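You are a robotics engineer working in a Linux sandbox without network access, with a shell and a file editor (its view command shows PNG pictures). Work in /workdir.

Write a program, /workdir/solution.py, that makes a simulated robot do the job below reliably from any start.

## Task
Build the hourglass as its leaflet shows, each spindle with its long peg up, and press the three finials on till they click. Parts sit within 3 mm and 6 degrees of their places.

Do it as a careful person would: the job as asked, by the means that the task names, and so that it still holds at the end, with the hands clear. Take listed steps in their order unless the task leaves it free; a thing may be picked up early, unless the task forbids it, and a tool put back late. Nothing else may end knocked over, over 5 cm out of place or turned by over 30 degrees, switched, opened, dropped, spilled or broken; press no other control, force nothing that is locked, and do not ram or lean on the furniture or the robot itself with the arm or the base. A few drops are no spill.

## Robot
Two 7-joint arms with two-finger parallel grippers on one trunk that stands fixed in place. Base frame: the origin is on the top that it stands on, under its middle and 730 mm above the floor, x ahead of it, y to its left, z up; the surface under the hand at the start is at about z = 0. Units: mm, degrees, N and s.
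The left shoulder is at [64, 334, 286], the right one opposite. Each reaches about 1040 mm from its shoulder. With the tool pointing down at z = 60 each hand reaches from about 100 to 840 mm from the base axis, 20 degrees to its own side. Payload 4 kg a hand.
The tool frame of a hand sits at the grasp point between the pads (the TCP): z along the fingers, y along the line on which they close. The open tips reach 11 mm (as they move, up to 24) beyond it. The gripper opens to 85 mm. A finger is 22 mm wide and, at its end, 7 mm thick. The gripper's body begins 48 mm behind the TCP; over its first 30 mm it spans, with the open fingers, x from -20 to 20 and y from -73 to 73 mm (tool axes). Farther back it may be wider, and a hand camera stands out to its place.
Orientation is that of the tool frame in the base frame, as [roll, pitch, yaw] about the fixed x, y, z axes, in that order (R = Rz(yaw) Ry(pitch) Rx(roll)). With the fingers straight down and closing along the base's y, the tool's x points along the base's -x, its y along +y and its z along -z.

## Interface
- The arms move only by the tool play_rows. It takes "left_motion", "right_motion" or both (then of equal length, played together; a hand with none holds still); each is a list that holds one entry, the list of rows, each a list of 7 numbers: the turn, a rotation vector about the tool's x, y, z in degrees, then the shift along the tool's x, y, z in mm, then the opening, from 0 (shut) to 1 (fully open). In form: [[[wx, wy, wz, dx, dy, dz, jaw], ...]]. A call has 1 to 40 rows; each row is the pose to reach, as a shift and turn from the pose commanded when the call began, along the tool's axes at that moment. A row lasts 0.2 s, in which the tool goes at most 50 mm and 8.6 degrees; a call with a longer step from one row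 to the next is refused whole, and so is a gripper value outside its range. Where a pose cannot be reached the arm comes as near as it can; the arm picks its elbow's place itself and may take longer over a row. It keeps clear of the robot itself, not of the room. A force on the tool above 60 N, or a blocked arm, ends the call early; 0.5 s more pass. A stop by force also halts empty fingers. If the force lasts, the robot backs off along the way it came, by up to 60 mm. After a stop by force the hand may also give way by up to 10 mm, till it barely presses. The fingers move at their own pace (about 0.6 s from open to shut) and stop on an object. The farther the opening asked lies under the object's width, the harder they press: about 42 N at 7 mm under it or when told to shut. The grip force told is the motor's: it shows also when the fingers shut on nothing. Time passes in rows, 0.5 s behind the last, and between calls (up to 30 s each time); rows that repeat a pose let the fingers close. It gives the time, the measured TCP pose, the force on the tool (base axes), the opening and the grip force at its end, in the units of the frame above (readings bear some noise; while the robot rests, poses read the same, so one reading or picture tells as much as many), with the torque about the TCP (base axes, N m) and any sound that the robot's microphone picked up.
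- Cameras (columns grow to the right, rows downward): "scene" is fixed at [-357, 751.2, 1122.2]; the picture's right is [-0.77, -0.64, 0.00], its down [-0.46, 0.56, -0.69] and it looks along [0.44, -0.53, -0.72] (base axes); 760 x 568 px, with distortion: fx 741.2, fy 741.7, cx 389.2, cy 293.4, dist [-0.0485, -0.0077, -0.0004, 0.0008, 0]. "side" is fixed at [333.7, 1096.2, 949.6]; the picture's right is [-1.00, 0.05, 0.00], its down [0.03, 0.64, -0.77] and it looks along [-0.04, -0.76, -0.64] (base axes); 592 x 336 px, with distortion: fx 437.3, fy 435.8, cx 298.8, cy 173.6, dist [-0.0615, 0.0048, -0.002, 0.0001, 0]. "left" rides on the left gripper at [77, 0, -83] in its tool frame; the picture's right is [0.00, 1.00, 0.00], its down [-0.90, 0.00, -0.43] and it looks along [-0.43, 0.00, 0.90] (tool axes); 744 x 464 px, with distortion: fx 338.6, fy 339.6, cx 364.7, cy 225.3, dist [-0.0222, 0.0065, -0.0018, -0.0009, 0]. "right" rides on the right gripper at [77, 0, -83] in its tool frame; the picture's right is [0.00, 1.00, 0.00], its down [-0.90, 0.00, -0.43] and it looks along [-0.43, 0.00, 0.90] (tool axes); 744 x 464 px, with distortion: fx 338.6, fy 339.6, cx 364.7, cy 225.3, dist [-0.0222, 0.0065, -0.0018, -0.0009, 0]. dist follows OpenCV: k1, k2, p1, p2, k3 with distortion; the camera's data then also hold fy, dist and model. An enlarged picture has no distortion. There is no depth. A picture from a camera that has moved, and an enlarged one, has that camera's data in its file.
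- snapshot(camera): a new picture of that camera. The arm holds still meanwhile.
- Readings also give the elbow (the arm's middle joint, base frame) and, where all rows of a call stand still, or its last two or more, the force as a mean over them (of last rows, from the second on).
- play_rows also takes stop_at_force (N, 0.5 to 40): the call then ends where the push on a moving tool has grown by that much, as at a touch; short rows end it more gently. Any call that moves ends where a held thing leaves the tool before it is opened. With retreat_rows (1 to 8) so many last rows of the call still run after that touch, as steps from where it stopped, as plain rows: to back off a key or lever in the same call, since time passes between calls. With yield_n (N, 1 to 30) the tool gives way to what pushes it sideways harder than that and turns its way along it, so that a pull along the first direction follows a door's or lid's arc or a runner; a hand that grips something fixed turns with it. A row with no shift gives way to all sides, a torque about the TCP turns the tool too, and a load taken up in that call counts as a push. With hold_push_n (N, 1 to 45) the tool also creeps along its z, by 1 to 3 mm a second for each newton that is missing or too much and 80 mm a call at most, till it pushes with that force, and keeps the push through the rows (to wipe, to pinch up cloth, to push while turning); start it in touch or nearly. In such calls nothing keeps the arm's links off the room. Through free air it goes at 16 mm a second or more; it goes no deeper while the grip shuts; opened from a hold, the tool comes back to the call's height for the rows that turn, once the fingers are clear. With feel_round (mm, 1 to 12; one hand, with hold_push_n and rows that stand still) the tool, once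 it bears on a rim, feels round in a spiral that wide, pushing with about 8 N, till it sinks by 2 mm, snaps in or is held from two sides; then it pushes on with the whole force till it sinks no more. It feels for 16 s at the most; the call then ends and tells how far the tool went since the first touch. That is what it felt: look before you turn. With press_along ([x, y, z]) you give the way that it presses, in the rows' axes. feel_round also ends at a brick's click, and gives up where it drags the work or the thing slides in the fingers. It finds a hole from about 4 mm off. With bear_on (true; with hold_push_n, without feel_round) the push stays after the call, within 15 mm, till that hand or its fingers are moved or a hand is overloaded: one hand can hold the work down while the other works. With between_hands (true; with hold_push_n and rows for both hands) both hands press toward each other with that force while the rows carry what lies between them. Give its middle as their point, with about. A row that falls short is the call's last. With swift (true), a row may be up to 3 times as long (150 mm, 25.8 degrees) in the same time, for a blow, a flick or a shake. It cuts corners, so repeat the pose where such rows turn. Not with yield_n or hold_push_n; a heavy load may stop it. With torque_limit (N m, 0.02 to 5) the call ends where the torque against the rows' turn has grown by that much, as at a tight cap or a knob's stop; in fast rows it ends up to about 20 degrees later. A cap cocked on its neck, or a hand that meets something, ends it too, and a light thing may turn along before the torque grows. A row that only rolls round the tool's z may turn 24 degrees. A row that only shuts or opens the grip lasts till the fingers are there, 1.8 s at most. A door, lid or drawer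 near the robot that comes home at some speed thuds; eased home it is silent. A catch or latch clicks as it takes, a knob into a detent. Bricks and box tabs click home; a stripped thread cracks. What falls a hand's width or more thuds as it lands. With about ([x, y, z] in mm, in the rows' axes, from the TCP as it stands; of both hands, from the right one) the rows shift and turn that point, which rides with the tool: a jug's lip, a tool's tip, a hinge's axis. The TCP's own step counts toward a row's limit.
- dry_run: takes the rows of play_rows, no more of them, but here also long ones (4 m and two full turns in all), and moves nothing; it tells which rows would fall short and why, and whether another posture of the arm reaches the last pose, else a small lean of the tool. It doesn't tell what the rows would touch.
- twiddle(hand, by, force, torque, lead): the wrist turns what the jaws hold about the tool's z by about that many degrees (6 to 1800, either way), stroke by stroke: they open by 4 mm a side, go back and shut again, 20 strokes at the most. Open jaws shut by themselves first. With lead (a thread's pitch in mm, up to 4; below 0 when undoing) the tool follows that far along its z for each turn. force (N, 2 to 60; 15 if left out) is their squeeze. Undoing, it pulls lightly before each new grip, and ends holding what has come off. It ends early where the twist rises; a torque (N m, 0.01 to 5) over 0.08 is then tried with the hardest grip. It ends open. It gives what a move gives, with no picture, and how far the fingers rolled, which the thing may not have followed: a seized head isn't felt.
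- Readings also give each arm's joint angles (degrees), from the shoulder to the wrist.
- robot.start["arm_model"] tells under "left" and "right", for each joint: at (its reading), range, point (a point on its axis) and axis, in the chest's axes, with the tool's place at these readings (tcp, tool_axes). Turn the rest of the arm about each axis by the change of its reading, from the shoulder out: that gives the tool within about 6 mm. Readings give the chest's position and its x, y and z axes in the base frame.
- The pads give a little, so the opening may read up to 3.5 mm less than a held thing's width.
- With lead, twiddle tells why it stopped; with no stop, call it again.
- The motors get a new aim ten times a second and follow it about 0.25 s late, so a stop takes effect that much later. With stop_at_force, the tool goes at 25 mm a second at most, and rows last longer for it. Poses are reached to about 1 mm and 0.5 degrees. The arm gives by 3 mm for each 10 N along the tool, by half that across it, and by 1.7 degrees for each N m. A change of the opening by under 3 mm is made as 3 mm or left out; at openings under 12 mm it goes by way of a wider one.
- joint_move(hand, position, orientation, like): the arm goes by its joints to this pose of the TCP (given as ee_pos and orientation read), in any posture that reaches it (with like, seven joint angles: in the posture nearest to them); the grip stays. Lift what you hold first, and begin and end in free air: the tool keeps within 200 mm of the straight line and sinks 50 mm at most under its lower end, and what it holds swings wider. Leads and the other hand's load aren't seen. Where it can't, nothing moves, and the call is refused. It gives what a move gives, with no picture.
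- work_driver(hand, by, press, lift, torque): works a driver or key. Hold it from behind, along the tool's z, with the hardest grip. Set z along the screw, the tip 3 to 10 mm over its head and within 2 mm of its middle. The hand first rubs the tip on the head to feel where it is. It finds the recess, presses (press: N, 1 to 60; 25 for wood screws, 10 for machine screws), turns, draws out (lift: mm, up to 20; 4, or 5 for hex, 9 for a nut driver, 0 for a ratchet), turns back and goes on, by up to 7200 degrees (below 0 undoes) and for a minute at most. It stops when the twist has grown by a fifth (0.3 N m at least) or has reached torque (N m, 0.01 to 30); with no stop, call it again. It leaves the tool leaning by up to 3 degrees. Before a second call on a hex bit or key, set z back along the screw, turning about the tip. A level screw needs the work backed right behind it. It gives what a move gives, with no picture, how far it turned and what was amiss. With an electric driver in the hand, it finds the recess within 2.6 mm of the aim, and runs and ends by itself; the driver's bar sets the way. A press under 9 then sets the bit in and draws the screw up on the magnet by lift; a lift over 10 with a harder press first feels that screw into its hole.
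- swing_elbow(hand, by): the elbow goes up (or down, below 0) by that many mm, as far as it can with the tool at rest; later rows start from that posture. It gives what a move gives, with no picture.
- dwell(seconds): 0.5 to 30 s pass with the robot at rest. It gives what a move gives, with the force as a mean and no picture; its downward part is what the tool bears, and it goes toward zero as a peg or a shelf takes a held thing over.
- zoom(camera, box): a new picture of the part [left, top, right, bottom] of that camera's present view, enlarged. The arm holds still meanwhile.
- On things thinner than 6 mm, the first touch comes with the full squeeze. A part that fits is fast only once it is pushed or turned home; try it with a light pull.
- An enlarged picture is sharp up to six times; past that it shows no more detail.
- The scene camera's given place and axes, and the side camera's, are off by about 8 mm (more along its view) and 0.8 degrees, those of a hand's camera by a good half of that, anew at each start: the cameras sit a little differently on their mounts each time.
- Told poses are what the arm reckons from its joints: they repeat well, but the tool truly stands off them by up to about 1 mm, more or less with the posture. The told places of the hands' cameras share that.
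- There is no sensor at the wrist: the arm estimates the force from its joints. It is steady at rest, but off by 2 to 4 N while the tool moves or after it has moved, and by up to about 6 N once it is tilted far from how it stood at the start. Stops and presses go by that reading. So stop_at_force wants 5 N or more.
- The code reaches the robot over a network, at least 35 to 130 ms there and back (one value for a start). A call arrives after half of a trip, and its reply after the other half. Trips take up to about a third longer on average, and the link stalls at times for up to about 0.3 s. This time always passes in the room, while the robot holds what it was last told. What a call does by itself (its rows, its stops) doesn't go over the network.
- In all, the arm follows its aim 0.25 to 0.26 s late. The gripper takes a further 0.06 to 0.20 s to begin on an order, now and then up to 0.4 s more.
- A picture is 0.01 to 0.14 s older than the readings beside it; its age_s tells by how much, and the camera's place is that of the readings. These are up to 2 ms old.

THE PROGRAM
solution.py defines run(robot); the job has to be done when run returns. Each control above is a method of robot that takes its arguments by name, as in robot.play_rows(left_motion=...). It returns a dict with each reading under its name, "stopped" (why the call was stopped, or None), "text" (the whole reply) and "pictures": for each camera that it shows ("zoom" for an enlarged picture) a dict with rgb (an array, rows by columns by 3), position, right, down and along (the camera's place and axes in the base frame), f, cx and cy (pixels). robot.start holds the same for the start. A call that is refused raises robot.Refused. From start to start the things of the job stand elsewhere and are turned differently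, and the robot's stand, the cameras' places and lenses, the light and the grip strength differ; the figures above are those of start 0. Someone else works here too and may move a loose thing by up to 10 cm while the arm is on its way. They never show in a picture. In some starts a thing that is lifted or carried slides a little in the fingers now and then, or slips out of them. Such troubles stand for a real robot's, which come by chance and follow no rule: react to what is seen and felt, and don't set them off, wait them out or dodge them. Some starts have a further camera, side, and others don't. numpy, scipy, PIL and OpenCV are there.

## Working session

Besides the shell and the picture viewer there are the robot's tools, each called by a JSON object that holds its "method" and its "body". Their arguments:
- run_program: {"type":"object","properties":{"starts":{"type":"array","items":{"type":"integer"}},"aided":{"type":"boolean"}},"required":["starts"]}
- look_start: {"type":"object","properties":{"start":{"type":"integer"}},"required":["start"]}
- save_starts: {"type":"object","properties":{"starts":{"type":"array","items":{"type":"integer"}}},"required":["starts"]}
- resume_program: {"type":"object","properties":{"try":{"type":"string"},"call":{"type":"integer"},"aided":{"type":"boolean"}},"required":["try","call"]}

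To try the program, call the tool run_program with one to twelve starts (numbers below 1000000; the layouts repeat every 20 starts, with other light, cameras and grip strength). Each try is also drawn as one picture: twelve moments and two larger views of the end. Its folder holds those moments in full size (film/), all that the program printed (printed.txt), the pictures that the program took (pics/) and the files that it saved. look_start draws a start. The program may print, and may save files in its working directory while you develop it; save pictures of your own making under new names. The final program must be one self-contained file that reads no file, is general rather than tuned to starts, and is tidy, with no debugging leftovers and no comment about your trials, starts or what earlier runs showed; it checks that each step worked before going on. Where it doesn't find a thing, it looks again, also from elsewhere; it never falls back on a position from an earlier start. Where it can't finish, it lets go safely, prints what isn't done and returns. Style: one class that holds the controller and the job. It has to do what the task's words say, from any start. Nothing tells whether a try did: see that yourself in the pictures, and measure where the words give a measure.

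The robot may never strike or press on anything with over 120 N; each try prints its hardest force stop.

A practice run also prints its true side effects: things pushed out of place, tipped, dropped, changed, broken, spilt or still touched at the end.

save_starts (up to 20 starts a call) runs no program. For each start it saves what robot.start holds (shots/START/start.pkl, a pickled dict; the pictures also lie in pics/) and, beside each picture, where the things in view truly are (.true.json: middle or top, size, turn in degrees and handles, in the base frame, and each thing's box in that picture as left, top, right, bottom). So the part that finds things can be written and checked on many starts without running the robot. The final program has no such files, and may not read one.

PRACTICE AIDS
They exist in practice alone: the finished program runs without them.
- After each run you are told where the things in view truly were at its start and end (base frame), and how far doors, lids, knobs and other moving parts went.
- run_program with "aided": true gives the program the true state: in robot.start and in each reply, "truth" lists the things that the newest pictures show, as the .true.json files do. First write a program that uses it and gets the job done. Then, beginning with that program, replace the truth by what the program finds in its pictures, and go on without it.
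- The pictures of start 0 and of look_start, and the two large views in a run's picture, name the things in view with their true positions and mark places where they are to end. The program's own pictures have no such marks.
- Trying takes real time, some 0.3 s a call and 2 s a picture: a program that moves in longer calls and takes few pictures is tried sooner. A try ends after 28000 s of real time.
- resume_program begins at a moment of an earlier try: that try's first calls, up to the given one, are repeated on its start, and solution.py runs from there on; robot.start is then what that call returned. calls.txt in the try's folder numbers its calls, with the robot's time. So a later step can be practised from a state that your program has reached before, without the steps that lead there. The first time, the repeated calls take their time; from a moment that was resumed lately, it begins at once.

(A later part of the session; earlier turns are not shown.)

{"method": "run_program", "body": {"starts": [21,26,27,30,32,36,33,34,20,22,23,25], "aided": true}}

```text
start 21: the program ran to its end; ended at 1039 s after 458 calls; force stops 0; side effects: none; picture: runs/016_start21/film.png
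truly, at the start (base frame, mm): hourglass foot middle [306.0, -104.0, 11.0], turned -72.0 degrees; cork seat middle [422.0, -34.0, 7.0], turned -101.0 degrees; sand glass middle [204.0, -306.0, 72.0], turned 153.0 degrees; knobbed hourglass top middle [364.0, -341.0, 16.0], turned 75.0 degrees; turned spindle middle [519.0, 166.0, 21.0], turned -113.0 degrees; turned spindle middle [500.0, 120.0, 21.0], turned -113.0 degrees; turned spindle middle [480.0, 74.0, 21.0], turned -113.0 degrees; acorn finial middle [481.0, -53.0, 13.0], turned -60.0 degrees; acorn finial middle [199.0, 375.0, 13.0], turned -94.0 degrees; acorn finial middle [446.0, 362.0, 13.0], turned -51.0 degrees; hourglass leaflet middle [623.0, -284.0, 133.0], turned -90.0 degrees; spindle cradle middle [493.0, 122.0, 9.0], turned -113.0 degrees
truly, at the end (base frame, mm): hourglass foot middle [305.0, -104.0, 11.0], turned -72.0 degrees; cork seat middle [306.0, -104.0, 24.0], turned -124.0 degrees; sand glass middle [305.0, -104.0, 94.0], turned 125.0 degrees; knobbed hourglass top middle [305.0, -104.0, 178.0], turned 169.0 degrees; turned spindle middle [272.0, -74.0, 100.0], turned -41.0 degrees; turned spindle middle [297.0, -148.0, 100.0], turned 79.0 degrees; turned spindle middle [348.0, -90.0, 100.0], turned 5.0 degrees; acorn finial middle [348.0, -90.0, 191.0], turned -167.0 degrees; acorn finial middle [297.0, -147.0, 191.0], turned 100.0 degrees; acorn finial middle [272.0, -74.0, 191.0], turned 114.0 degrees; centring plug middle [280.0, 675.0, 13.0], turned -90.0 degrees; turned bowl middle [435.0, 670.0, 28.0], turned -90.0 degrees
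undone [] sim 1039 calls 458 setbacks 2 real 2629 cpu 404

start 26: the program ran to its end; ended at 1006 s after 455 calls; force stops 0; side effects: none; picture: runs/016_start26/film.png
truly, at the start (base frame, mm): hourglass foot middle [266.0, 196.0, 11.0], turned 27.0 degrees; cork seat middle [304.0, -381.0, 7.0], turned 133.0 degrees; sand glass middle [350.0, -48.0, 72.0], turned 164.0 degrees; knobbed hourglass top middle [205.0, -180.0, 16.0], turned -94.0 degrees; turned spindle middle [318.0, 438.0, 21.0], turned -81.0 degrees; turned spindle middle [326.0, 388.0, 21.0], turned -81.0 degrees; turned spindle middle [334.0, 339.0, 21.0], turned -81.0 degrees; acorn finial middle [539.0, 129.0, 13.0], turned 157.0 degrees; acorn finial middle [432.0, 117.0, 13.0], turned 107.0 degrees; acorn finial middle [123.0, 272.0, 13.0], turned -169.0 degrees; turned bowl middle [435.0, 770.0, 28.0], turned -90.0 degrees; spindle cradle middle [318.0, 387.0, 9.0], turned -81.0 degrees; centring plug middle [280.0, 775.0, 13.0], turned -90.0 degrees; hourglass leaflet middle [590.0, -221.0, 133.0], turned -85.0 degrees; chuck leaflet middle [634.0, 840.0, 133.0], turned -90.0 degrees
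truly, at the end (base frame, mm): hourglass foot middle [265.0, 195.0, 11.0], turned 27.0 degrees; cork seat middle [265.0, 196.0, 24.0], turned 169.0 degrees; sand glass middle [266.0, 196.0, 94.0], turned -148.0 degrees; knobbed hourglass top middle [265.0, 195.0, 178.0], turned 26.0 degrees; turned spindle middle [310.0, 193.0, 100.0], turned -3.0 degrees; turned spindle middle [245.0, 236.0, 100.0], turned 117.0 degrees; turned spindle middle [241.0, 158.0, 100.0], turned 71.0 degrees; acorn finial middle [310.0, 193.0, 191.0], turned -112.0 degrees; acorn finial middle [241.0, 158.0, 191.0], turned -86.0 degrees; acorn finial middle [246.0, 236.0, 191.0], turned -15.0 degrees; spindle cradle middle [318.0, 387.0, 9.0], turned -81.0 degrees; hourglass leaflet middle [590.0, -221.0, 133.0], turned -85.0 degrees
undone [] sim 1006 calls 452 setbacks 5 real 2637 cpu 387

start 27: the program ran to its end; ended at 1029 s after 452 calls; force stops 0; side effects: none; picture: runs/016_start27/film.png
truly, at the start (base frame, mm): hourglass foot middle [308.0, -227.0, 11.0], turned 179.0 degrees; cork seat middle [521.0, -116.0, 7.0], turned 120.0 degrees; sand glass middle [186.0, -349.0, 72.0], turned -43.0 degrees; knobbed hourglass top middle [401.0, -61.0, 16.0], turned -102.0 degrees; turned spindle middle [490.0, 156.0, 21.0], turned -82.0 degrees; turned spindle middle [497.0, 106.0, 21.0], turned -82.0 degrees; turned spindle middle [503.0, 57.0, 21.0], turned -82.0 degrees; acorn finial middle [190.0, -122.0, 13.0], turned 139.0 degrees; acorn finial middle [268.0, 281.0, 13.0], turned 174.0 degrees; acorn finial middle [131.0, -130.0, 13.0], turned 91.0 degrees; spindle cradle middle [489.0, 105.0, 9.0], turned -82.0 degrees; hourglass leaflet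 middle [564.0, -466.0, 133.0], turned -89.0 degrees
truly, at the end (base frame, mm): hourglass foot middle [308.0, -228.0, 11.0], turned 179.0 degrees; cork seat middle [308.0, -228.0, 24.0], turned -175.0 degrees; sand glass middle [308.0, -228.0, 94.0], turned -76.0 degrees; knobbed hourglass top middle [308.0, -227.0, 178.0], turned -61.0 degrees; turned spindle middle [308.0, -272.0, 100.0], turned 104.0 degrees; turned spindle middle [347.0, -206.0, 100.0], turned 30.0 degrees; turned spindle middle [270.0, -204.0, 100.0], turned -31.0 degrees; acorn finial middle [347.0, -206.0, 191.0], turned -23.0 degrees; acorn finial middle [307.0, -272.0, 191.0], turned -120.0 degrees; acorn finial middle [270.0, -204.0, 191.0], turned -77.0 degrees; turned bowl middle [435.0, 570.0, 28.0], turned -90.0 degrees; chuck leaflet middle [634.0, 640.0, 133.0], turned -90.0 degrees
undone [] sim 1029 calls 452 setbacks 4 real 2524 cpu 328

start 30: the program ran to its end; ended at 858 s after 397 calls; force stops 0; side effects: none; picture: runs/016_start30/film.png
truly, at the start (base frame, mm): hourglass foot middle [243.0, -263.0, 11.0], turned -167.0 degrees; cork seat middle [161.0, -172.0, 7.0], turned -51.0 degrees; sand glass middle [282.0, -107.0, 72.0], turned -175.0 degrees; knobbed hourglass top middle [451.0, -299.0, 16.0], turned 32.0 degrees; turned spindle middle [223.0, 201.0, 21.0], turned -62.0 degrees; turned spindle middle [246.0, 156.0, 21.0], turned -62.0 degrees; turned spindle middle [269.0, 112.0, 21.0], turned -62.0 degrees; acorn finial middle [164.0, -27.0, 13.0], turned 103.0 degrees; acorn finial middle [127.0, -81.0, 13.0], turned 75.0 degrees; acorn finial middle [23.0, 231.0, 13.0], turned 50.0 degrees; hourglass leaflet middle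 [648.0, -69.0, 133.0], turned -49.0 degrees
truly, at the end (base frame, mm): hourglass foot middle [243.0, -263.0, 11.0], turned -168.0 degrees; cork seat middle [244.0, -263.0, 24.0], turned -31.0 degrees; sand glass middle [244.0, -264.0, 94.0], turned 127.0 degrees; knobbed hourglass top middle [243.0, -263.0, 178.0], turned 72.0 degrees; turned spindle middle [276.0, -232.0, 100.0], turned -140.0 degrees; turned spindle middle [200.0, -249.0, 100.0], turned -28.0 degrees; turned spindle middle [253.0, -307.0, 100.0], turned 102.0 degrees; acorn finial middle [200.0, -249.0, 191.0], turned 25.0 degrees; acorn finial middle [253.0, -307.0, 191.0], turned 102.0 degrees; acorn finial middle [276.0, -232.0, 191.0], turned -153.0 degrees; spindle cradle middle [239.0, 153.0, 9.0], turned -62.0 degrees
truly, parts that move: window sash turns from 0 (shut) to 80 (open) degrees: 0 at the start, 0 to 0 on the way, 0 at the end
undone [] sim 858 calls 397 setbacks 2 real 2373 cpu 293

start 32: the program ran to its end; ended at 1082 s after 422 calls; force stops 0; side effects: none; picture: runs/016_start32/film.png
truly, at the start (base frame, mm): hourglass foot middle [228.0, -325.0, 11.0], turned 150.0 degrees; cork seat middle [383.0, -101.0, 7.0], turned 18.0 degrees; sand glass middle [438.0, -464.0, 72.0], turned 100.0 degrees; knobbed hourglass top middle [481.0, -267.0, 16.0], turned -88.0 degrees; turned spindle middle [204.0, 30.0, 21.0], turned -55.0 degrees; turned spindle middle [232.0, -11.0, 21.0], turned -55.0 degrees; turned spindle middle [261.0, -52.0, 21.0], turned -55.0 degrees; acorn finial middle [395.0, 124.0, 13.0], turned -82.0 degrees; acorn finial middle [70.0, 119.0, 13.0], turned 66.0 degrees; acorn finial middle [284.0, -161.0,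 13.0], turned -121.0 degrees; hourglass leaflet middle [622.0, -61.0, 133.0], turned -45.0 degrees; spindle cradle middle [226.0, -15.0, 9.0], turned -55.0 degrees
truly, at the end (base frame, mm): hourglass foot middle [229.0, -325.0, 11.0], turned 150.0 degrees; cork seat middle [228.0, -326.0, 24.0], turned 73.0 degrees; sand glass middle [228.0, -326.0, 94.0], turned 152.0 degrees; knobbed hourglass top middle [228.0, -325.0, 178.0], turned 30.0 degrees; turned spindle middle [273.0, -325.0, 100.0], turned 1.0 degrees; turned spindle middle [206.0, -365.0, 100.0], turned 46.0 degrees; turned spindle middle [206.0, -287.0, 100.0], turned 138.0 degrees; acorn finial middle [273.0, -325.0, 191.0], turned 137.0 degrees; acorn finial middle [206.0, -365.0, 191.0], turned 177.0 degrees; acorn finial middle [206.0, -286.0, 191.0], turned 97.0 degrees
undone [] sim 1082 calls 422 setbacks 3 real 2783 cpu 424

start 36: the program ran to its end; ended at 784 s after 379 calls; force stops 0; side effects: none; picture: runs/016_start36/film.png
truly, at the start (base frame, mm): hourglass foot middle [340.0, -161.0, 11.0], turned -159.0 degrees; cork seat middle [97.0, -190.0, 7.0], turned 28.0 degrees; sand glass middle [177.0, -287.0, 72.0], turned -127.0 degrees; knobbed hourglass top middle [289.0, -446.0, 16.0], turned 9.0 degrees; turned spindle middle [380.0, 231.0, 21.0], turned -109.0 degrees; turned spindle middle [364.0, 184.0, 21.0], turned -109.0 degrees; turned spindle middle [348.0, 137.0, 21.0], turned -109.0 degrees; acorn finial middle [140.0, -19.0, 13.0], turned 164.0 degrees; acorn finial middle [253.0, 2.0, 13.0], turned 128.0 degrees; acorn finial middle [204.0, -212.0, 13.0], turned -88.0 degrees; hourglass leaflet middle [534.0, -360.0, 133.0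], turned -90.0 degrees; spindle cradle middle [357.0, 186.0, 9.0], turned -109.0 degrees
truly, at the end (base frame, mm): hourglass foot middle [340.0, -161.0, 11.0], turned -160.0 degrees; cork seat middle [340.0, -161.0, 24.0], turned 53.0 degrees; sand glass middle [340.0, -161.0, 94.0], turned -124.0 degrees; knobbed hourglass top middle [340.0, -161.0, 178.0], turned 80.0 degrees; turned spindle middle [369.0, -127.0, 100.0], turned 35.0 degrees; turned spindle middle [296.0, -154.0, 100.0], turned -9.0 degrees; turned spindle middle [355.0, -204.0, 100.0], turned -70.0 degrees; acorn finial middle [296.0, -154.0, 191.0], turned 16.0 degrees; acorn finial middle [369.0, -127.0, 191.0], turned 143.0 degrees; acorn finial middle [355.0, -204.0, 191.0], turned -37.0 degrees; hourglass leaflet middle [534.0, -360.0, 133.0], turned -90.0 degrees; chuck leaflet middle [534.0, 640.0, 133.0], turned -90.0 degrees; turned bowl middle [335.0, 570.0, 28.0], turned -90.0 degrees
truly, parts that move: window handle turns from 0 (shut) to 90 (open) degrees: 0 at the start, 0 to 0 on the way, 0 at the end; window sash turns from 0 (shut) to 80 (open) degrees: 0 at the start, 0 to 0 on the way, 0 at the end
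undone [] sim 784 calls 378 setbacks 0 real 2100 cpu 256

start 33: the program ran to its end; ended at 895 s after 421 calls; force stops 0; side effects: none; picture: runs/016_start33/film.png
truly, at the start (base frame, mm): hourglass foot middle [354.0, -126.0, 11.0], turned -70.0 degrees; cork seat middle [172.0, -230.0, 7.0], turned -96.0 degrees; sand glass middle [200.0, -296.0, 72.0], turned -100.0 degrees; knobbed hourglass top middle [389.0, -450.0, 16.0], turned 15.0 degrees; turned spindle middle [484.0, 168.0, 21.0], turned -79.0 degrees; turned spindle middle [493.0, 119.0, 21.0], turned -79.0 degrees; turned spindle middle [502.0, 70.0, 21.0], turned -79.0 degrees; acorn finial middle [201.0, -98.0, 13.0], turned -30.0 degrees; acorn finial middle [248.0, 258.0, 13.0], turned 129.0 degrees; acorn finial middle [211.0, 58.0, 13.0], turned -35.0 degrees; spindle cradle middle [485.0, 118.0, 9.0], turned -79.0 degrees; hourglass leaflet middle [605.0, -286.0, 133.0], turned -94.0 degrees
truly, at the end (base frame, mm): hourglass foot middle [354.0, -126.0, 11.0], turned -70.0 degrees; cork seat middle [354.0, -126.0, 24.0], turned -68.0 degrees; sand glass middle [354.0, -126.0, 94.0], turned -90.0 degrees; knobbed hourglass top middle [353.0, -126.0, 178.0], turned 50.0 degrees; turned spindle middle [396.0, -111.0, 100.0], turned -146.0 degrees; turned spindle middle [319.0, -97.0, 100.0], turned -40.0 degrees; turned spindle middle [346.0, -170.0, 100.0], turned 106.0 degrees; acorn finial middle [319.0, -97.0, 191.0], turned -174.0 degrees; acorn finial middle [346.0, -170.0, 191.0], turned 67.0 degrees; acorn finial middle [395.0, -110.0, 191.0], turned -4.0 degrees; turned bowl middle [435.0, 570.0, 28.0], turned -90.0 degrees; chuck leaflet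 middle [634.0, 640.0, 133.0], turned -90.0 degrees; hourglass leaflet middle [605.0, -286.0, 133.0], turned -94.0 degrees; centring plug middle [280.0, 575.0, 13.0], turned -90.0 degrees
undone [] sim 895 calls 421 setbacks 2 real 2560 cpu 361

start 34: the program ran to its end; ended at 1194 s after 517 calls; force stops 0; side effects: none; picture: runs/016_start34/film.png
truly, at the start (base frame, mm): hourglass foot middle [395.0, -559.0, 11.0], turned -69.0 degrees; cork seat middle [240.0, -552.0, 7.0], turned 156.0 degrees; sand glass middle [166.0, -688.0, 72.0], turned -49.0 degrees; knobbed hourglass top middle [284.0, -841.0, 16.0], turned -154.0 degrees; turned spindle middle [322.0, -105.0, 21.0], turned -121.0 degrees; turned spindle middle [296.0, -148.0, 21.0], turned -121.0 degrees; turned spindle middle [271.0, -191.0, 21.0], turned -121.0 degrees; acorn finial middle [235.0, -429.0, 13.0], turned -163.0 degrees; acorn finial middle [322.0, -333.0, 13.0], turned 66.0 degrees; acorn finial middle [369.0, -444.0, 13.0], turned -112.0 degrees; spindle cradle middle [290.0, -145.0, 9.0], turned -121.0 degrees; hourglass leaflet middle [628.0, -684.0, 133.0], turned -89.0 degrees; turned bowl middle [435.0, 270.0, 28.0], turned -90.0 degrees; centring plug middle [280.0, 275.0, 13.0], turned -90.0 degrees
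truly, at the end (base frame, mm): hourglass foot middle [395.0, -560.0, 11.0], turned -69.0 degrees; cork seat middle [395.0, -560.0, 24.0], turned 176.0 degrees; sand glass middle [395.0, -560.0, 94.0], turned -6.0 degrees; knobbed hourglass top middle [395.0, -560.0, 178.0], turned -69.0 degrees; turned spindle middle [388.0, -605.0, 100.0], turned 66.0 degrees; turned spindle middle [360.0, -532.0, 100.0], turned -9.0 degrees; turned spindle middle [437.0, -544.0, 100.0], turned -158.0 degrees; acorn finial middle [388.0, -605.0, 191.0], turned -39.0 degrees; acorn finial middle [360.0, -532.0, 191.0], turned 177.0 degrees; acorn finial middle [437.0, -544.0, 191.0], turned -159.0 degrees; chuck leaflet middle [634.0, 340.0, 133.0], turned -90.0 degrees; turned bowl middle [435.0, 270.0, 28.0], turned -90.0 degrees; hourglass leaflet middle [628.0, -684.0, 133.0], turned -89.0 degrees
undone [] sim 1194 calls 517 setbacks 3 real 2850 cpu 419

start 20: the program ran to its end; ended at 994 s after 441 calls; force stops 0; side effects: none; picture: runs/016_start20/film.png
truly, at the start (base frame, mm): hourglass foot middle [153.0, -100.0, 11.0], turned -11.0 degrees; cork seat middle [288.0, -281.0, 7.0], turned 142.0 degrees; sand glass middle [206.0, -271.0, 72.0], turned -70.0 degrees; knobbed hourglass top middle [343.0, -102.0, 16.0], turned -147.0 degrees; turned spindle middle [456.0, 268.0, 21.0], turned -122.0 degrees; turned spindle middle [429.0, 225.0, 21.0], turned -122.0 degrees; turned spindle middle [403.0, 183.0, 21.0], turned -122.0 degrees; acorn finial middle [281.0, 355.0, 13.0], turned 73.0 degrees; acorn finial middle [305.0, 464.0, 13.0], turned -13.0 degrees; acorn finial middle [208.0, 9.0, 13.0], turned -36.0 degrees; hourglass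 leaflet middle [558.0, -257.0, 133.0], turned -89.0 degrees; spindle cradle middle [423.0, 229.0, 9.0], turned -122.0 degrees; turned bowl middle [385.0, 720.0, 28.0], turned -90.0 degrees; chuck leaflet middle [584.0, 790.0, 133.0], turned -90.0 degrees; centring plug middle [230.0, 725.0, 13.0], turned -90.0 degrees
truly, at the end (base frame, mm): hourglass foot middle [154.0, -100.0, 11.0], turned -11.0 degrees; cork seat middle [154.0, -99.0, 24.0], turned 130.0 degrees; sand glass middle [154.0, -100.0, 94.0], turned -116.0 degrees; knobbed hourglass top middle [153.0, -100.0, 178.0], turned -131.0 degrees; turned spindle middle [162.0, -55.0, 100.0], turned -116.0 degrees; turned spindle middle [188.0, -129.0, 100.0], turned 139.0 degrees; turned spindle middle [111.0, -114.0, 100.0], turned 7.0 degrees; acorn finial middle [188.0, -129.0, 191.0], turned 21.0 degrees; acorn finial middle [162.0, -55.0, 191.0], turned 12.0 degrees; acorn finial middle [111.0, -115.0, 191.0], turned 55.0 degrees; hourglass leaflet middle [558.0, -257.0, 133.0], turned -89.0 degrees; spindle cradle middle [424.0, 224.0, 9.0], turned -122.0 degrees
undone [] sim 994 calls 440 setbacks 3 real 2748 cpu 416

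start 22: the program ran to its end; ended at 759 s after 389 calls; force stops 0; side effects: none; picture: runs/016_start22/film.png
truly, at the start (base frame, mm): hourglass foot middle [465.0, 116.0, 11.0], turned 78.0 degrees; cork seat middle [291.0, 25.0, 7.0], turned -13.0 degrees; sand glass middle [262.0, -147.0, 72.0], turned 74.0 degrees; knobbed hourglass top middle [431.0, -211.0, 16.0], turned 104.0 degrees; turned spindle middle [369.0, 387.0, 21.0], turned -116.0 degrees; turned spindle middle [348.0, 342.0, 21.0], turned -116.0 degrees; turned spindle middle [326.0, 297.0, 21.0], turned -116.0 degrees; acorn finial middle [207.0, 174.0, 13.0], turned 89.0 degrees; acorn finial middle [288.0, 193.0, 13.0], turned -153.0 degrees; acorn finial middle [168.0, -12.0, 13.0], turned 103.0 degrees; spindle cradle middle [341.0, 346.0, 9.0], turned -116.0 degrees; turned bowl middle [435.0, 720.0, 28.0], turned -90.0 degrees; hourglass leaflet middle [634.0, -210.0, 133.0], turned -90.0 degrees; centring plug middle [280.0, 725.0, 13.0], turned -90.0 degrees; chuck leaflet middle [634.0, 790.0, 133.0], turned -90.0 degrees
truly, at the end (base frame, mm): hourglass foot middle [465.0, 116.0, 11.0], turned 78.0 degrees; cork seat middle [465.0, 116.0, 24.0], turned 5.0 degrees; sand glass middle [465.0, 115.0, 94.0], turned 98.0 degrees; knobbed hourglass top middle [465.0, 116.0, 178.0], turned 78.0 degrees; turned spindle middle [479.0, 73.0, 100.0], turned 123.0 degrees; turned spindle middle [421.0, 125.0, 100.0], turned -13.0 degrees; turned spindle middle [495.0, 149.0, 100.0], turned 49.0 degrees; acorn finial middle [479.0, 73.0, 191.0], turned -97.0 degrees; acorn finial middle [421.0, 125.0, 191.0], turned -89.0 degrees; acorn finial middle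 [495.0, 149.0, 191.0], turned 137.0 degrees; spindle cradle middle [341.0, 346.0, 9.0], turned -116.0 degrees; hourglass leaflet middle [634.0, -210.0, 133.0], turned -90.0 degrees
undone [] sim 759 calls 389 setbacks 0 real 2231 cpu 300

start 23: the program ran to its end; ended at 1196 s after 490 calls; force stops 0; side effects: none; picture: runs/016_start23/film.png
truly, at the start (base frame, mm): hourglass foot middle [205.0, -24.0, 11.0], turned 137.0 degrees; cork seat middle [197.0, -178.0, 7.0], turned 154.0 degrees; sand glass middle [279.0, -215.0, 72.0], turned 57.0 degrees; knobbed hourglass top middle [207.0, -350.0, 16.0], turned -99.0 degrees; turned spindle middle [380.0, 317.0, 21.0], turned -93.0 degrees; turned spindle middle [377.0, 267.0, 21.0], turned -93.0 degrees; turned spindle middle [375.0, 217.0, 21.0], turned -93.0 degrees; acorn finial middle [437.0, 7.0, 13.0], turned 75.0 degrees; acorn finial middle [36.0, 217.0, 13.0], turned -124.0 degrees; acorn finial middle [251.0, 123.0, 13.0], turned 38.0 degrees; spindle cradle middle [370.0, 268.0, 9.0], turned -93.0 degrees; hourglass leaflet middle [521.0, -269.0, 133.0], turned -90.0 degrees; turned bowl middle [335.0, 670.0, 28.0], turned -90.0 degrees
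truly, at the end (base frame, mm): hourglass foot middle [205.0, -24.0, 11.0], turned 138.0 degrees; cork seat middle [205.0, -24.0, 24.0], turned 154.0 degrees; sand glass middle [204.0, -24.0, 94.0], turned -80.0 degrees; knobbed hourglass top middle [205.0, -25.0, 178.0], turned -102.0 degrees; turned spindle middle [191.0, 18.0, 100.0], turned 122.0 degrees; turned spindle middle [249.0, -34.0, 100.0], turned -26.0 degrees; turned spindle middle [174.0, -58.0, 100.0], turned -133.0 degrees; acorn finial middle [174.0, -58.0, 191.0], turned -174.0 degrees; acorn finial middle [249.0, -34.0, 191.0], turned -93.0 degrees; acorn finial middle [191.0, 18.0, 191.0], turned 90.0 degrees; hourglass leaflet middle [521.0, -269.0, 133.0], turned -90.0 degrees; spindle cradle middle [370.0, 268.0, 9.0], turned -93.0 degrees; turned bowl middle [335.0, 670.0, 28.0], turned -90.0 degrees
truly, parts that move: window handle turns from 0 (shut) to 90 (open) degrees: 0 at the start, 0 to 0 on the way, 0 at the end; window sash turns from 0 (shut) to 80 (open) degrees: 0 at the start, 0 to 0 on the way, 0 at the end
undone [] sim 1196 calls 488 setbacks 3 real 3126 cpu 544

start 25: the program ran to its end; ended at 821 s after 391 calls; force stops 0; side effects: none; picture: runs/016_start25/film.png
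truly, at the start (base frame, mm): hourglass foot middle [387.0, -165.0, 11.0], turned 80.0 degrees; cork seat middle [215.0, 245.0, 7.0], turned 141.0 degrees; sand glass middle [398.0, 205.0, 72.0], turned -160.0 degrees; knobbed hourglass top middle [213.0, 61.0, 16.0], turned -45.0 degrees; turned spindle middle [280.0, 520.0, 21.0], turned -70.0 degrees; turned spindle middle [297.0, 474.0, 21.0], turned -70.0 degrees; turned spindle middle [314.0, 427.0, 21.0], turned -70.0 degrees; acorn finial middle [150.0, 390.0, 13.0], turned 72.0 degrees; acorn finial middle [546.0, 261.0, 13.0], turned 43.0 degrees; acorn finial middle [303.0, 276.0, 13.0], turned -47.0 degrees; hourglass leaflet middle [633.0, -5.0, 133.0], turned -90.0 degrees; spindle cradle middle [290.0, 471.0, 9.0], turned -70.0 degrees
truly, at the end (base frame, mm): hourglass foot middle [387.0, -165.0, 11.0], turned 80.0 degrees; cork seat middle [387.0, -164.0, 24.0], turned 103.0 degrees; sand glass middle [387.0, -165.0, 94.0], turned 59.0 degrees; knobbed hourglass top middle [387.0, -165.0, 178.0], turned -160.0 degrees; turned spindle middle [416.0, -130.0, 100.0], turned -129.0 degrees; turned spindle middle [343.0, -157.0, 100.0], turned -10.0 degrees; turned spindle middle [403.0, -207.0, 100.0], turned 125.0 degrees; acorn finial middle [343.0, -157.0, 191.0], turned -175.0 degrees; acorn finial middle [416.0, -130.0, 191.0], turned -39.0 degrees; acorn finial middle [403.0, -207.0, 191.0], turned 80.0 degrees; spindle cradle middle [290.0, 471.0, 9.0], turned -70.0 degrees
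undone [] sim 821 calls 391 setbacks 0 real 2302 cpu 303
```

```bash
cd /workdir; for s in 21 26 27 30 32 33 34 20 23; do echo "== $s"; grep -n -E "Setback|EXAMINE|merit|> search|> find_a|> set_down|REFUSED|stopped|> press_home" runs/016_start$s/log.txt | grep -v "a touch" | cut -c1-190 | head -24; done
```

```text
== 21
155:  #178 pl t343 305.1 -103.7 46.7 F 0.8 1.8 0.2 w 37.1 (3s) stopped in row 6 (left hand): the force on the tool changed by as much as was asked; the commanded pose now li
184:  #200 pl t391 306.1 -103.9 136.2 F -0.2 2.0 -0.3 w 52.6 (4s) stopped in row 7 (left hand): the force on the tool changed by as much as was asked; the commanded pose now li
223:  #232 pr t470 348.2 -89.2 169.2 F -0.9 0.0 0.2 w 17.6 (4s) stopped in row 8 (right hand): the force on the tool changed by as much as was asked; the commanded pose now l
263:  #265 pr t542 271.6 -73.0 168.3 F -1.9 -0.2 -0.4 w 17.6 (6s) stopped in row 8 (right hand): the force on the tool changed by as much as was asked; the commanded pose now l
305:  #300 pr t619 297.2 -148.7 169.6 F -0.3 -0.3 1.5 w 17.6 (5s) stopped in row 8 (right hand): the force on the tool changed by as much as was asked; the commanded pose now l
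334:  #323 pr t664 306.3 -102.9 204.8 F -0.6 1.1 0.0 w 28.1 (9s) stopped in row 13 (right hand): the force on the tool changed by as much as was asked; the commanded pose now 
354:Setback: the right hand has missed the finial.
356:> search finial
367:   EXAMINE finial [566.39 -21.69  14.69] share 0.74
372:      merit 0.65 [566.89 -21.9   12.32] off [-0.1 -0.9 -0.7] tilt 10.5/0
373:      merit 0.65 [566.94 -21.9   12.33] off [-0.1 -0.9 -0.7] tilt 10.5/0
374:      merit 0.65 [566.89 -21.9   12.3 ] off [-0.1 -0.9 -0.7] tilt 10.4/0
375:      merit 0.65 [566.88 -21.91  12.31] off [-0.1 -0.9 -0.7] tilt 10.4/0
395:Setback: the finial is not where it was.
397:> search finial
409:   EXAMINE finial [567.33 -21.31  11.8 ] share 0.84
414:      merit 0.74 [566.94 -21.25  12.02] off [-0.1 -0.3 -1. ] tilt 6.2/0
415:      merit 0.74 [566.92 -21.27  12.03] off [-0.1 -0.3 -1. ] tilt 6.0/0
416:      merit 0.73 [566.94 -21.25  12.02] off [-0.1 -0.3 -1. ] tilt 6.4/0
417:      merit 0.73 [566.95 -21.25  12.  ] off [-0.1 -0.3 -1. ] tilt 6.5/0
441:  #405 pr t936 354.2 -86.8 207.9 F -2.0 -0.8 -1.1 w 21.1 (6s) stopped in row 8 (right hand): the force on the tool changed by as much as was asked; the commanded pose now l
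470:  #428 pl t979 271.2 -73.9 205.3 F -0.1 -0.8 -0.6 w 21.8 (11s) stopped in row 7 (left hand): the force on the tool changed by as much as was asked; the commanded pose now li
501:  #453 pr t1031 296.6 -148.2 204.9 F -1.8 -0.5 -1.2 w 21.4 (9s) stopped in row 8 (right hand): the force on the tool changed by as much as was asked; the commanded pose now l
== 26
144:  #159 pr t324 264.1 195.4 46.3 F 0.3 0.5 1.0 w 37.2 (5s) stopped in row 6 (right hand): the force on the tool changed by as much as was asked; the commanded pose now l
170:  #179 pr t376 265.0 196.6 137.6 F 0.0 -0.2 2.6 w 53.6 (5s) stopped in row 7 (right hand): the force on the tool changed by as much as was asked; the commanded pose now l
193:   REFUSED joint_move it found no way there; nothing moved
261:  #252 pr t539 310.7 193.8 168.1 F 1.1 1.2 1.6 w 17.7 (4s) stopped in row 8 (right hand): the force on the tool changed by as much as was asked; the commanded pose now l
284:   REFUSED joint_move it found no way there; nothing moved
303:   REFUSED joint_move it found no way there; nothing moved
336:  #309 jl t662 268.3 -119.4 149.8 F 3.3 -0.1 1.7 w 0.0 (3s) stopped (left hand): the held thing left the tool; the commanded pose is now the measured one
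337:Setback: the top has slipped out of the left hand.
339:> search top
352:   EXAMINE top [ 248.7 -140.6   11.5] share 0.79
357:      merit 0.76 [ 248.33 -140.72    9.08] off [0.4 0.3 1.1] yaw 0.3 tilt 0.3/0
358:      merit 0.76 [ 248.33 -140.71    9.07] off [0.4 0.3 1.1] yaw 0.3 tilt 0.3/0
359:      merit 0.76 [ 248.33 -140.72    9.08] off [0.4 0.3 1.1] yaw 0.3 tilt 0.3/0
360:      merit 0.76 [ 248.33 -140.72    9.08] off [0.4 0.3 1.1] yaw 0.3 tilt 0.3/0
373:  #335 pl t736 247.6 -141.4 97.8 F -0.5 1.5 -0.8 w 0.0 (3s) stopped in row 4 (left hand): the held thing left the tool; the commanded pose is now the measured one
374:Setback: the top has slipped out of the left hand.
376:> search top
389:   EXAMINE top [ 247.68 -140.08    9.77] share 0.78
394:      merit 0.74 [ 247.41 -139.8     8.11] off [0.4 0.2 0.1] yaw 0.5 tilt 0.2/0
395:      merit 0.74 [ 247.4  -139.8     8.11] off [0.4 0.2 0.1] yaw 0.5 tilt 0.2/0
396:      merit 0.74 [ 247.4  -139.8     8.11] off [0.4 0.2 0.1] yaw 0.5 tilt 0.1/0
397:      merit 0.74 [ 247.4  -139.81    8.12] off [0.4 0.2 0.1] yaw 0.5 tilt 0.1/0
419:  #369 pl t832 265.3 194.3 204.2 F -0.9 1.7 0.3 w 28.1 (6s) stopped in row 13 (left hand): the force on the tool changed by as much as was asked; the commanded pose now l
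446:  #390 pl t873 240.9 157.2 205.1 F -1.0 1.2 -1.0 w 21.9 (8s) stopped in row 8 (left hand): the force on the tool changed by as much as was asked; the commanded pose now li
== 27
103:> search foot
112:   EXAMINE foot [ 309.74 -221.25   23.32] share 0.61
117:      merit 0.63 [ 308.06 -226.6    11.08] off [0.1 0.4 0.1] yaw -0.1 tilt 0.4/0
118:      merit 0.52 [ 308.21 -225.62   13.24] off [0.2 1.4 2.2] yaw -0.1 tilt 0.8/0
140:  #157 pr t332 308.6 -226.8 45.7 F -0.1 0.2 0.1 w 37.2 (4s) stopped in row 6 (right hand): the force on the tool changed by as much as was asked; the commanded pose now l
167:  #178 pr t380 309.1 -227.7 147.1 F 1.0 -0.9 2.3 w 52.4 (3s) stopped in row 4 (right hand): the force on the tool changed by as much as was asked; the commanded pose now l
171:Setback: the glass does not go in.
179:  #187 pr t416 308.2 -228.9 147.0 F -1.1 -0.8 1.9 w 52.4 (2s) stopped in row 4 (right hand): the force on the tool changed by as much as was asked; the commanded pose now l
183:Setback: the glass does not go in.
191:  #196 pr t452 309.2 -228.2 146.7 F -0.6 -0.5 1.8 w 52.4 (3s) stopped in row 4 (right hand): the force on the tool changed by as much as was asked; the commanded pose now l
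195:Setback: the glass does not go in.
196:> set_down right
201:  #203 pr t491 221.9 60.7 116.7 F 0.6 -0.8 0.5 w 52.4 (3s) stopped in row 7 (right hand): the force on the tool changed by as much as was asked; the commanded pose now l
210:Setback: things have shifted since the move was planned.
230:  #224 pr t533 309.0 -227.2 137.6 F -1.4 -0.1 0.0 w 52.8 (4s) stopped in row 7 (right hand): the force on the tool changed by as much as was asked; the commanded pose now l
271:  #258 pr t607 308.1 -271.0 169.1 F 1.7 -0.3 2.1 w 17.6 (5s) stopped in row 8 (right hand): the force on the tool changed by as much as was asked; the commanded pose now l
307:  #287 pr t679 348.8 -204.6 170.3 F -0.5 0.5 0.7 w 17.6 (5s) stopped in row 8 (right hand): the force on the tool changed by as much as was asked; the commanded pose now l
345:  #318 pr t746 270.9 -203.5 169.2 F -1.2 0.3 2.2 w 17.6 (6s) stopped in row 8 (right hand): the force on the tool changed by as much as was asked; the commanded pose now l
352:> search top
363:   EXAMINE top [399.35 -55.31  19.46] share 0.55
368:      merit 0.59 [400.24 -59.9    9.31] off [-0.7  1.   1.3] yaw -0.4 tilt 0.8/0
369:      merit 0.55 [400.11 -59.47  10.24] off [-0.8  1.4  2.2] yaw -0.5 tilt 1.4/0
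410:  #375 pr t867 309.3 -226.6 205.0 F -1.9 0.1 2.2 w 27.9 (7s) stopped in row 13 (right hand): the force on the tool changed by as much as was asked; the commanded pose now 
439:  #397 pr t921 308.6 -273.1 206.0 F -2.1 0.9 1.3 w 21.6 (6s) stopped in row 8 (right hand): the force on the tool changed by as much as was asked; the commanded pose now l
== 30
132:  #143 pl t296 244.1 -263.3 46.3 F -0.8 1.6 3.1 w 37.4 (4s) stopped in row 6 (left hand): the force on the tool changed by as much as was asked; the commanded pose now li
172:Setback: things have shifted since the move was planned.
205:  #200 pr t431 204.0 -250.1 179.9 F -1.3 -0.6 -0.4 w 17.8 (3s) stopped in row 5 (right hand): the force on the tool changed by as much as was asked; the commanded pose now l
209:Setback: the spindle does not go in.
217:  #209 pr t458 202.0 -249.9 167.7 F -2.0 0.0 -1.3 w 17.8 (5s) stopped in row 8 (right hand): the force on the tool changed by as much as was asked; the commanded pose now l
257:  #242 pr t529 252.6 -306.3 169.1 F -0.7 -1.6 0.8 w 17.8 (4s) stopped in row 8 (right hand): the force on the tool changed by as much as was asked; the commanded pose now l
336:  #305 pr t677 243.2 -261.9 204.7 F -1.4 -0.1 -0.6 w 27.8 (10s) stopped in row 13 (right hand): the force on the tool changed by as much as was asked; the commanded pose now 
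363:  #326 pr t714 198.9 -248.0 205.9 F -0.6 -0.1 0.6 w 21.5 (6s) stopped in row 8 (right hand): the force on the tool changed by as much as was asked; the commanded pose now l
372:> press_home finial 18
377:  #337 pr t731 200.3 -248.2 228.5 F -1.7 -0.4 0.7 w 0.0 (6s) stopped in row 7 (right hand): the force on the tool changed by as much as was asked; the commanded pose now l
406:  #361 pr t785 253.3 -307.0 204.2 F -1.4 -0.7 -2.2 w 21.1 (7s) heard: snap stopped in row 8 (right hand): the force on the tool changed by as much as was asked; the commanded pose now l
432:  #382 pr t833 279.9 -227.1 208.2 F -2.1 -0.6 1.4 w 21.8 (8s) stopped in row 7 (right hand): the force on the tool changed by as much as was asked; the commanded pose now l
441:> press_home finial 19
446:  #393 pr t851 277.0 -231.3 228.5 F -1.4 0.0 2.5 w 0.0 (4s) stopped in row 7 (right hand): the force on the tool changed by as much as was asked; the commanded pose now l
== 32
126:  #134 pl t289 229.2 -325.0 47.9 F -0.5 -0.8 1.7 w 37.1 (4s) stopped in row 6 (left hand): the force on the tool changed by as much as was asked; the commanded pose now li
146:  #148 pr t319 439.5 -464.6 170.9 F -1.3 1.4 -0.2 w 0.0 (2s) stopped in row 4 (right hand): the held thing left the tool; the commanded pose is now the measured one
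147:Setback: the glass has slipped out of the right hand.
149:> search glass
160:   EXAMINE glass [ 439.7  -464.96   70.34] share 0.48
165:      merit 0.48 [ 439.7  -465.04   71.38] off [-0.3 -0.  -0.6] tilt 0.2/0
166:      merit 0.48 [ 439.7  -465.04   71.39] off [-0.3 -0.  -0.6] tilt 0.2/0
167:      merit 0.48 [ 439.69 -465.04   71.38] off [-0.3 -0.  -0.6] tilt 0.2/0
168:      merit 0.48 [ 439.69 -465.03   71.39] off [-0.3 -0.  -0.6] tilt 0.2/0
189:  #179 pr t432 229.0 -325.0 136.3 F -1.8 -1.0 2.0 w 53.2 (3s) stopped in row 7 (right hand): the force on the tool changed by as much as was asked; the commanded pose now l
227:  #210 pr t515 208.3 -289.1 166.8 F -2.2 0.1 1.6 w 17.5 (4s) stopped in row 8 (right hand): the force on the tool changed by as much as was asked; the commanded pose now l
268:  #244 pr t595 208.2 -363.8 167.4 F -0.6 0.2 2.3 w 17.5 (4s) stopped in row 8 (right hand): the force on the tool changed by as much as was asked; the commanded pose now l
304:  #273 pr t659 275.9 -324.6 166.0 F -0.3 -0.6 2.0 w 17.5 (5s) stopped in row 8 (right hand): the force on the tool changed by as much as was asked; the commanded pose now l
330:  #293 pr t704 229.0 -325.2 204.0 F -2.5 0.9 0.7 w 27.3 (10s) stopped in row 13 (right hand): the force on the tool changed by as much as was asked; the commanded pose now 
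347:Setback: the finial is not where it was.
349:> search finial
361:   EXAMINE finial [ 283.97 -160.97   11.32] share 0.80
367:      merit 0.67 [ 283.88 -161.06   11.16] off [-0.1 -0.1 -1.8] tilt 8.3/0
368:      merit 0.67 [ 283.87 -161.01   11.05] off [-0.1 -0.  -1.9] tilt 8.5/0
369:      merit 0.67 [ 283.87 -161.01   11.  ] off [-0.1 -0.  -2. ] tilt 8.6/0
370:      merit 0.67 [ 283.87 -161.01   11.03] off [-0.1 -0.  -2. ] tilt 8.5/0
393:  #339 pr t856 207.0 -287.6 206.7 F -0.5 1.6 0.9 w 21.7 (10s) stopped in row 8 (right hand): the force on the tool changed by as much as was asked; the commanded pose now l
402:> press_home finial 22
408:  #351 pr t878 206.9 -286.8 228.2 F -2.7 -1.3 0.1 w 0.0 (4s) stopped in row 7 (right hand): the force on the tool changed by as much as was asked; the commanded pose now l
== 33
147:  #165 pl t328 348.0 -123.9 48.9 F 1.4 -0.6 1.1 w 37.6 (4s) stopped in row 6 (left hand): the force on the tool changed by as much as was asked; the commanded pose now li
175:  #186 pl t376 353.6 -126.2 137.6 F 1.0 -0.5 2.3 w 53.5 (4s) stopped in row 7 (left hand): the force on the tool changed by as much as was asked; the commanded pose now li
214:  #218 pr t445 396.6 -110.8 168.1 F -2.0 1.0 2.1 w 17.6 (5s) stopped in row 8 (right hand): the force on the tool changed by as much as was asked; the commanded pose now l
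252:  #249 pr t515 319.4 -97.4 171.1 F -0.3 0.0 2.7 w 17.6 (3s) stopped in row 8 (right hand): the force on the tool changed by as much as was asked; the commanded pose now l
277:Setback: things have shifted since the move was planned.
301:  #288 pr t618 345.8 -170.3 167.0 F -1.3 -0.2 3.2 w 18.1 (7s) stopped in row 8 (right hand): the force on the tool changed by as much as was asked; the commanded pose now l
328:  #309 pr t660 354.1 -126.7 204.5 F -0.9 0.0 0.9 w 27.9 (8s) stopped in row 13 (right hand): the force on the tool changed by as much as was asked; the commanded pose now 
339:Setback: the finial is not where it was.
341:> search finial
353:   EXAMINE finial [210.56  57.85  11.92] share 0.79
358:      merit 0.73 [210.61  57.9   12.47] off [-0.4 -0.1 -0.5] tilt 4.0/0
359:      merit 0.73 [210.61  57.9   12.47] off [-0.4 -0.1 -0.5] tilt 4.1/0
360:      merit 0.73 [210.6   57.9   12.47] off [-0.4 -0.1 -0.5] tilt 4.1/0
361:      merit 0.73 [210.6   57.9   12.47] off [-0.4 -0.1 -0.5] tilt 4.1/0
394:> press_home finial 21
427:  #384 pl t828 318.9 -97.7 205.3 F -0.7 -0.9 0.5 w 21.6 (9s) stopped in row 7 (left hand): the force on the tool changed by as much as was asked; the commanded pose now li
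436:> press_home finial 20
470:  #418 pr t888 345.9 -171.6 204.5 F -1.3 0.6 0.4 w 22.1 (8s) heard: snap stopped in row 7 (right hand): the force on the tool changed by as much as was asked; the commanded pose now l
== 34
170:  #196 pr t410 394.1 -560.4 46.0 F -0.8 2.4 -0.9 w 37.6 (4s) stopped in row 6 (right hand): the force on the tool changed by as much as was asked; the commanded pose now l
230:  #243 jr t519 401.1 -348.8 244.7 F -1.5 0.3 -0.5 w 0.0 (11s) stopped (right hand): the held thing left the tool; the commanded pose is now the measured one
231:Setback: the spindle has slipped out of the right hand.
233:> search spindle
244:   EXAMINE spindle [ 404.16 -425.09   17.8 ] share 0.79
249:      merit 0.77 [ 404.09 -425.05   18.68] off [-0.4 -0.5  1.6] yaw -7.0 tilt 82.7/83
250:      merit 0.77 [ 404.09 -425.05   18.68] off [-0.4 -0.5  1.6] yaw -7.0 tilt 82.7/83
251:      merit 0.77 [ 404.09 -425.05   18.68] off [-0.4 -0.5  1.6] yaw -7.0 tilt 82.7/83
252:      merit 0.77 [ 404.09 -425.05   18.68] off [-0.4 -0.5  1.6] yaw -7.0 tilt 82.7/83
288:  #288 pr t655 359.5 -531.8 168.5 F 1.7 0.5 0.0 w 18.1 (4s) stopped in row 8 (right hand): the force on the tool changed by as much as was asked; the commanded pose now l
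320:  #313 jr t712 491.8 -168.5 229.3 F -1.1 0.8 -1.3 w 0.0 (9s) stopped (right hand): the held thing left the tool; the commanded pose is now the measured one
321:Setback: the spindle has slipped out of the right hand.
323:> search spindle
337:   EXAMINE spindle [ 471.71 -193.01    8.05] share 0.80
342:      merit 0.78 [ 471.8  -193.05    8.97] off [-0.4  0.5 -0. ] yaw 0.2 tilt 90.1/90
343:      merit 0.78 [ 471.81 -193.04    8.93] off [-0.4  0.6 -0.1] yaw 0.2 tilt 90.1/90
344:      merit 0.78 [ 471.81 -193.04    8.93] off [-0.4  0.6 -0.1] yaw 0.2 tilt 90.1/90
345:      merit 0.78 [ 471.81 -193.04    8.93] off [-0.4  0.6 -0.1] yaw 0.2 tilt 90.1/90
381:  #360 pr t846 388.3 -606.5 169.2 F -0.6 2.2 0.5 w 17.7 (5s) stopped in row 8 (right hand): the force on the tool changed by as much as was asked; the commanded pose now l
418:  #390 pr t911 437.4 -544.2 168.2 F -0.2 1.2 0.6 w 17.7 (4s) stopped in row 8 (right hand): the force on the tool changed by as much as was asked; the commanded pose now l
445:  #411 pr t953 394.5 -560.8 204.4 F -0.5 2.1 -0.4 w 27.2 (10s) stopped in row 13 (right hand): the force on the tool changed by as much as was asked; the commanded pose now 
465:Setback: the right hand has missed the finial.
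467:> search finial
478:   EXAMINE finial [ 251.43 -385.5    14.52] share 0.69
== 20
127:  #145 pr t295 156.0 -97.8 48.0 F -0.2 -1.6 1.2 w 37.1 (4s) stopped in row 6 (right hand): the force on the tool changed by as much as was asked; the commanded pose now l
154:  #166 pr t348 154.7 -99.0 136.5 F 1.2 -2.0 1.5 w 53.1 (3s) stopped in row 8 (right hand): the force on the tool changed by as much as was asked; the commanded pose now l
192:  #197 pr t415 162.7 -53.3 166.1 F -0.9 -1.8 0.6 w 17.6 (5s) stopped in row 8 (right hand): the force on the tool changed by as much as was asked; the commanded pose now l
203:Setback: things have shifted since the move was planned.
238:  #233 pr t500 109.7 -114.7 168.8 F -0.6 -0.2 0.5 w 17.6 (4s) stopped in row 8 (right hand): the force on the tool changed by as much as was asked; the commanded pose now l
276:  #264 pr t570 188.7 -129.7 167.7 F -0.4 -1.3 1.5 w 17.6 (6s) stopped in row 8 (right hand): the force on the tool changed by as much as was asked; the commanded pose now l
303:  #285 pr t617 153.2 -99.6 204.1 F 0.4 -0.6 1.1 w 27.2 (11s) stopped in row 13 (right hand): the force on the tool changed by as much as was asked; the commanded pose now 
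325:  #300 jl t663 398.5 237.9 143.1 F -2.7 -1.9 1.1 w 0.0 (2s) heard: thud stopped (left hand): the held thing left the tool; the commanded pose is now the measured one
326:Setback: the finial has slipped out of the left hand.
328:> search finial
339:   EXAMINE finial [421.99 302.86  10.83] share 0.72
344:      merit 0.63 [421.68 303.49  13.95] off [ 0.7 -0.5 -1. ] tilt 93.1/96
345:      merit 0.62 [421.69 303.5   13.96] off [ 0.7 -0.5 -1. ] tilt 93.1/96
346:      merit 0.61 [421.58 303.18  13.42] off [ 0.6 -0.8 -1.6] tilt 87.3/96
347:      merit 0.61 [421.59 303.12  13.3 ] off [ 0.6 -0.9 -1.7] tilt 86.9/96
384:  #353 pr t820 411.1 299.6 35.0 F -1.7 0.9 1.6 w 40.0 (4s) stopped in row 9 (right hand): the force on the tool changed by as much as was asked; the commanded pose now l
388:> set_down right
389:   REFUSED joint_move it found no way there; nothing moved
393:Setback: things have shifted since the move was planned.
402:  #366 pr t852 163.0 -35.8 208.6 F 0.6 -1.8 1.8 w 20.3 (8s) stopped in row 8 (right hand): the force on the tool changed by as much as was asked; the commanded pose now l
432:  #391 pr t904 109.6 -114.7 205.8 F 0.7 -0.9 2.1 w 22.1 (8s) stopped in row 7 (right hand): the force on the tool changed by as much as was asked; the commanded pose now l
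441:> press_home finial 19
446:  #402 pr t921 110.9 -114.3 228.4 F -0.2 -2.3 1.6 w 0.0 (5s) stopped in row 7 (right hand): the force on the tool changed by as much as was asked; the commanded pose now l
474:  #424 pl t966 190.8 -132.1 206.9 F -2.1 -0.5 0.9 w 21.6 (8s) stopped in row 7 (left hand): the force on the tool changed by as much as was asked; the commanded pose now li
== 23
146:  #155 pl t325 205.1 -23.6 46.1 F 2.5 0.4 3.0 w 37.7 (4s) stopped in row 6 (left hand): the force on the tool changed by as much as was asked; the commanded pose now li
167:  #170 jl t360 235.6 -79.7 180.5 F -1.5 -0.4 1.5 w 0.0 (3s) stopped (left hand): the held thing left the tool; the commanded pose is now the measured one
168:Setback: the glass has slipped out of the left hand.
170:> search glass
182:   EXAMINE glass [ 254.39 -205.91   38.3 ] share 0.46
187:      merit 0.49 [ 252.93 -212.87   21.88] off [ 0.9  0.1 -5.1] tilt 88.7/90
188:      merit 0.39 [ 254.13 -208.29   33.21] off [2.1 4.7 6.2] tilt 91.8/90
196:Setback: the glass is not where it was.
198:> search glass
209:   EXAMINE glass [ 239.74 -208.18   28.09] share 0.38
214:      merit 0.54 [ 251.81 -211.01   27.91] off [-0.2  2.   0.9] tilt 91.1/90
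215:      merit 0.54 [ 251.81 -211.01   27.93] off [-0.2  2.   0.9] tilt 91.1/90
216:      merit 0.36 [ 243.07 -210.41   27.92] off [-8.9  2.6  0.9] tilt 88.3/90
217:      merit 0.33 [ 240.17 -208.71   29.13] off [-11.8   4.3   2.1] tilt 82.8/90
230:  #214 pr t550 255.9 -252.6 83.2 F -1.6 2.0 -2.2 w 0.0 (3s) stopped in row 4 (right hand): the held thing left the tool; the commanded pose is now the measured one
231:Setback: the glass has slipped out of the right hand.
233:> search glass
250:   EXAMINE glass [ 249.06 -218.16   24.72] share 0.40
255:      merit 0.46 [ 251.99 -220.87   26.23] off [ 1.   0.1 -0.8] tilt 89.7/90
256:      merit 0.44 [ 251.51 -220.79   25.84] off [ 0.5  0.2 -1.2] tilt 89.8/90
287:  #263 pr t741 206.3 -24.1 145.5 F -0.5 -1.0 -0.9 w 52.3 (2s) stopped in row 5 (right hand): the force on the tool changed by as much as was asked; the commanded pose now l
289:  #264 pr t752 206.4 -26.7 136.8 F -1.3 0.2 -0.4 w 52.3 (21s) the right tool went since the first touch: [-0.2, -2.1, -8.4] stopped in row 5 (right hand): it sank and bears again, or is 
308:   REFUSED joint_move it found no way there; nothing moved
329:  #297 pr t820 191.4 20.2 168.0 F 0.7 -1.3 0.8 w 17.5 (5s) stopped in row 8 (right hand): the force on the tool changed by as much as was asked; the commanded pose now l
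```

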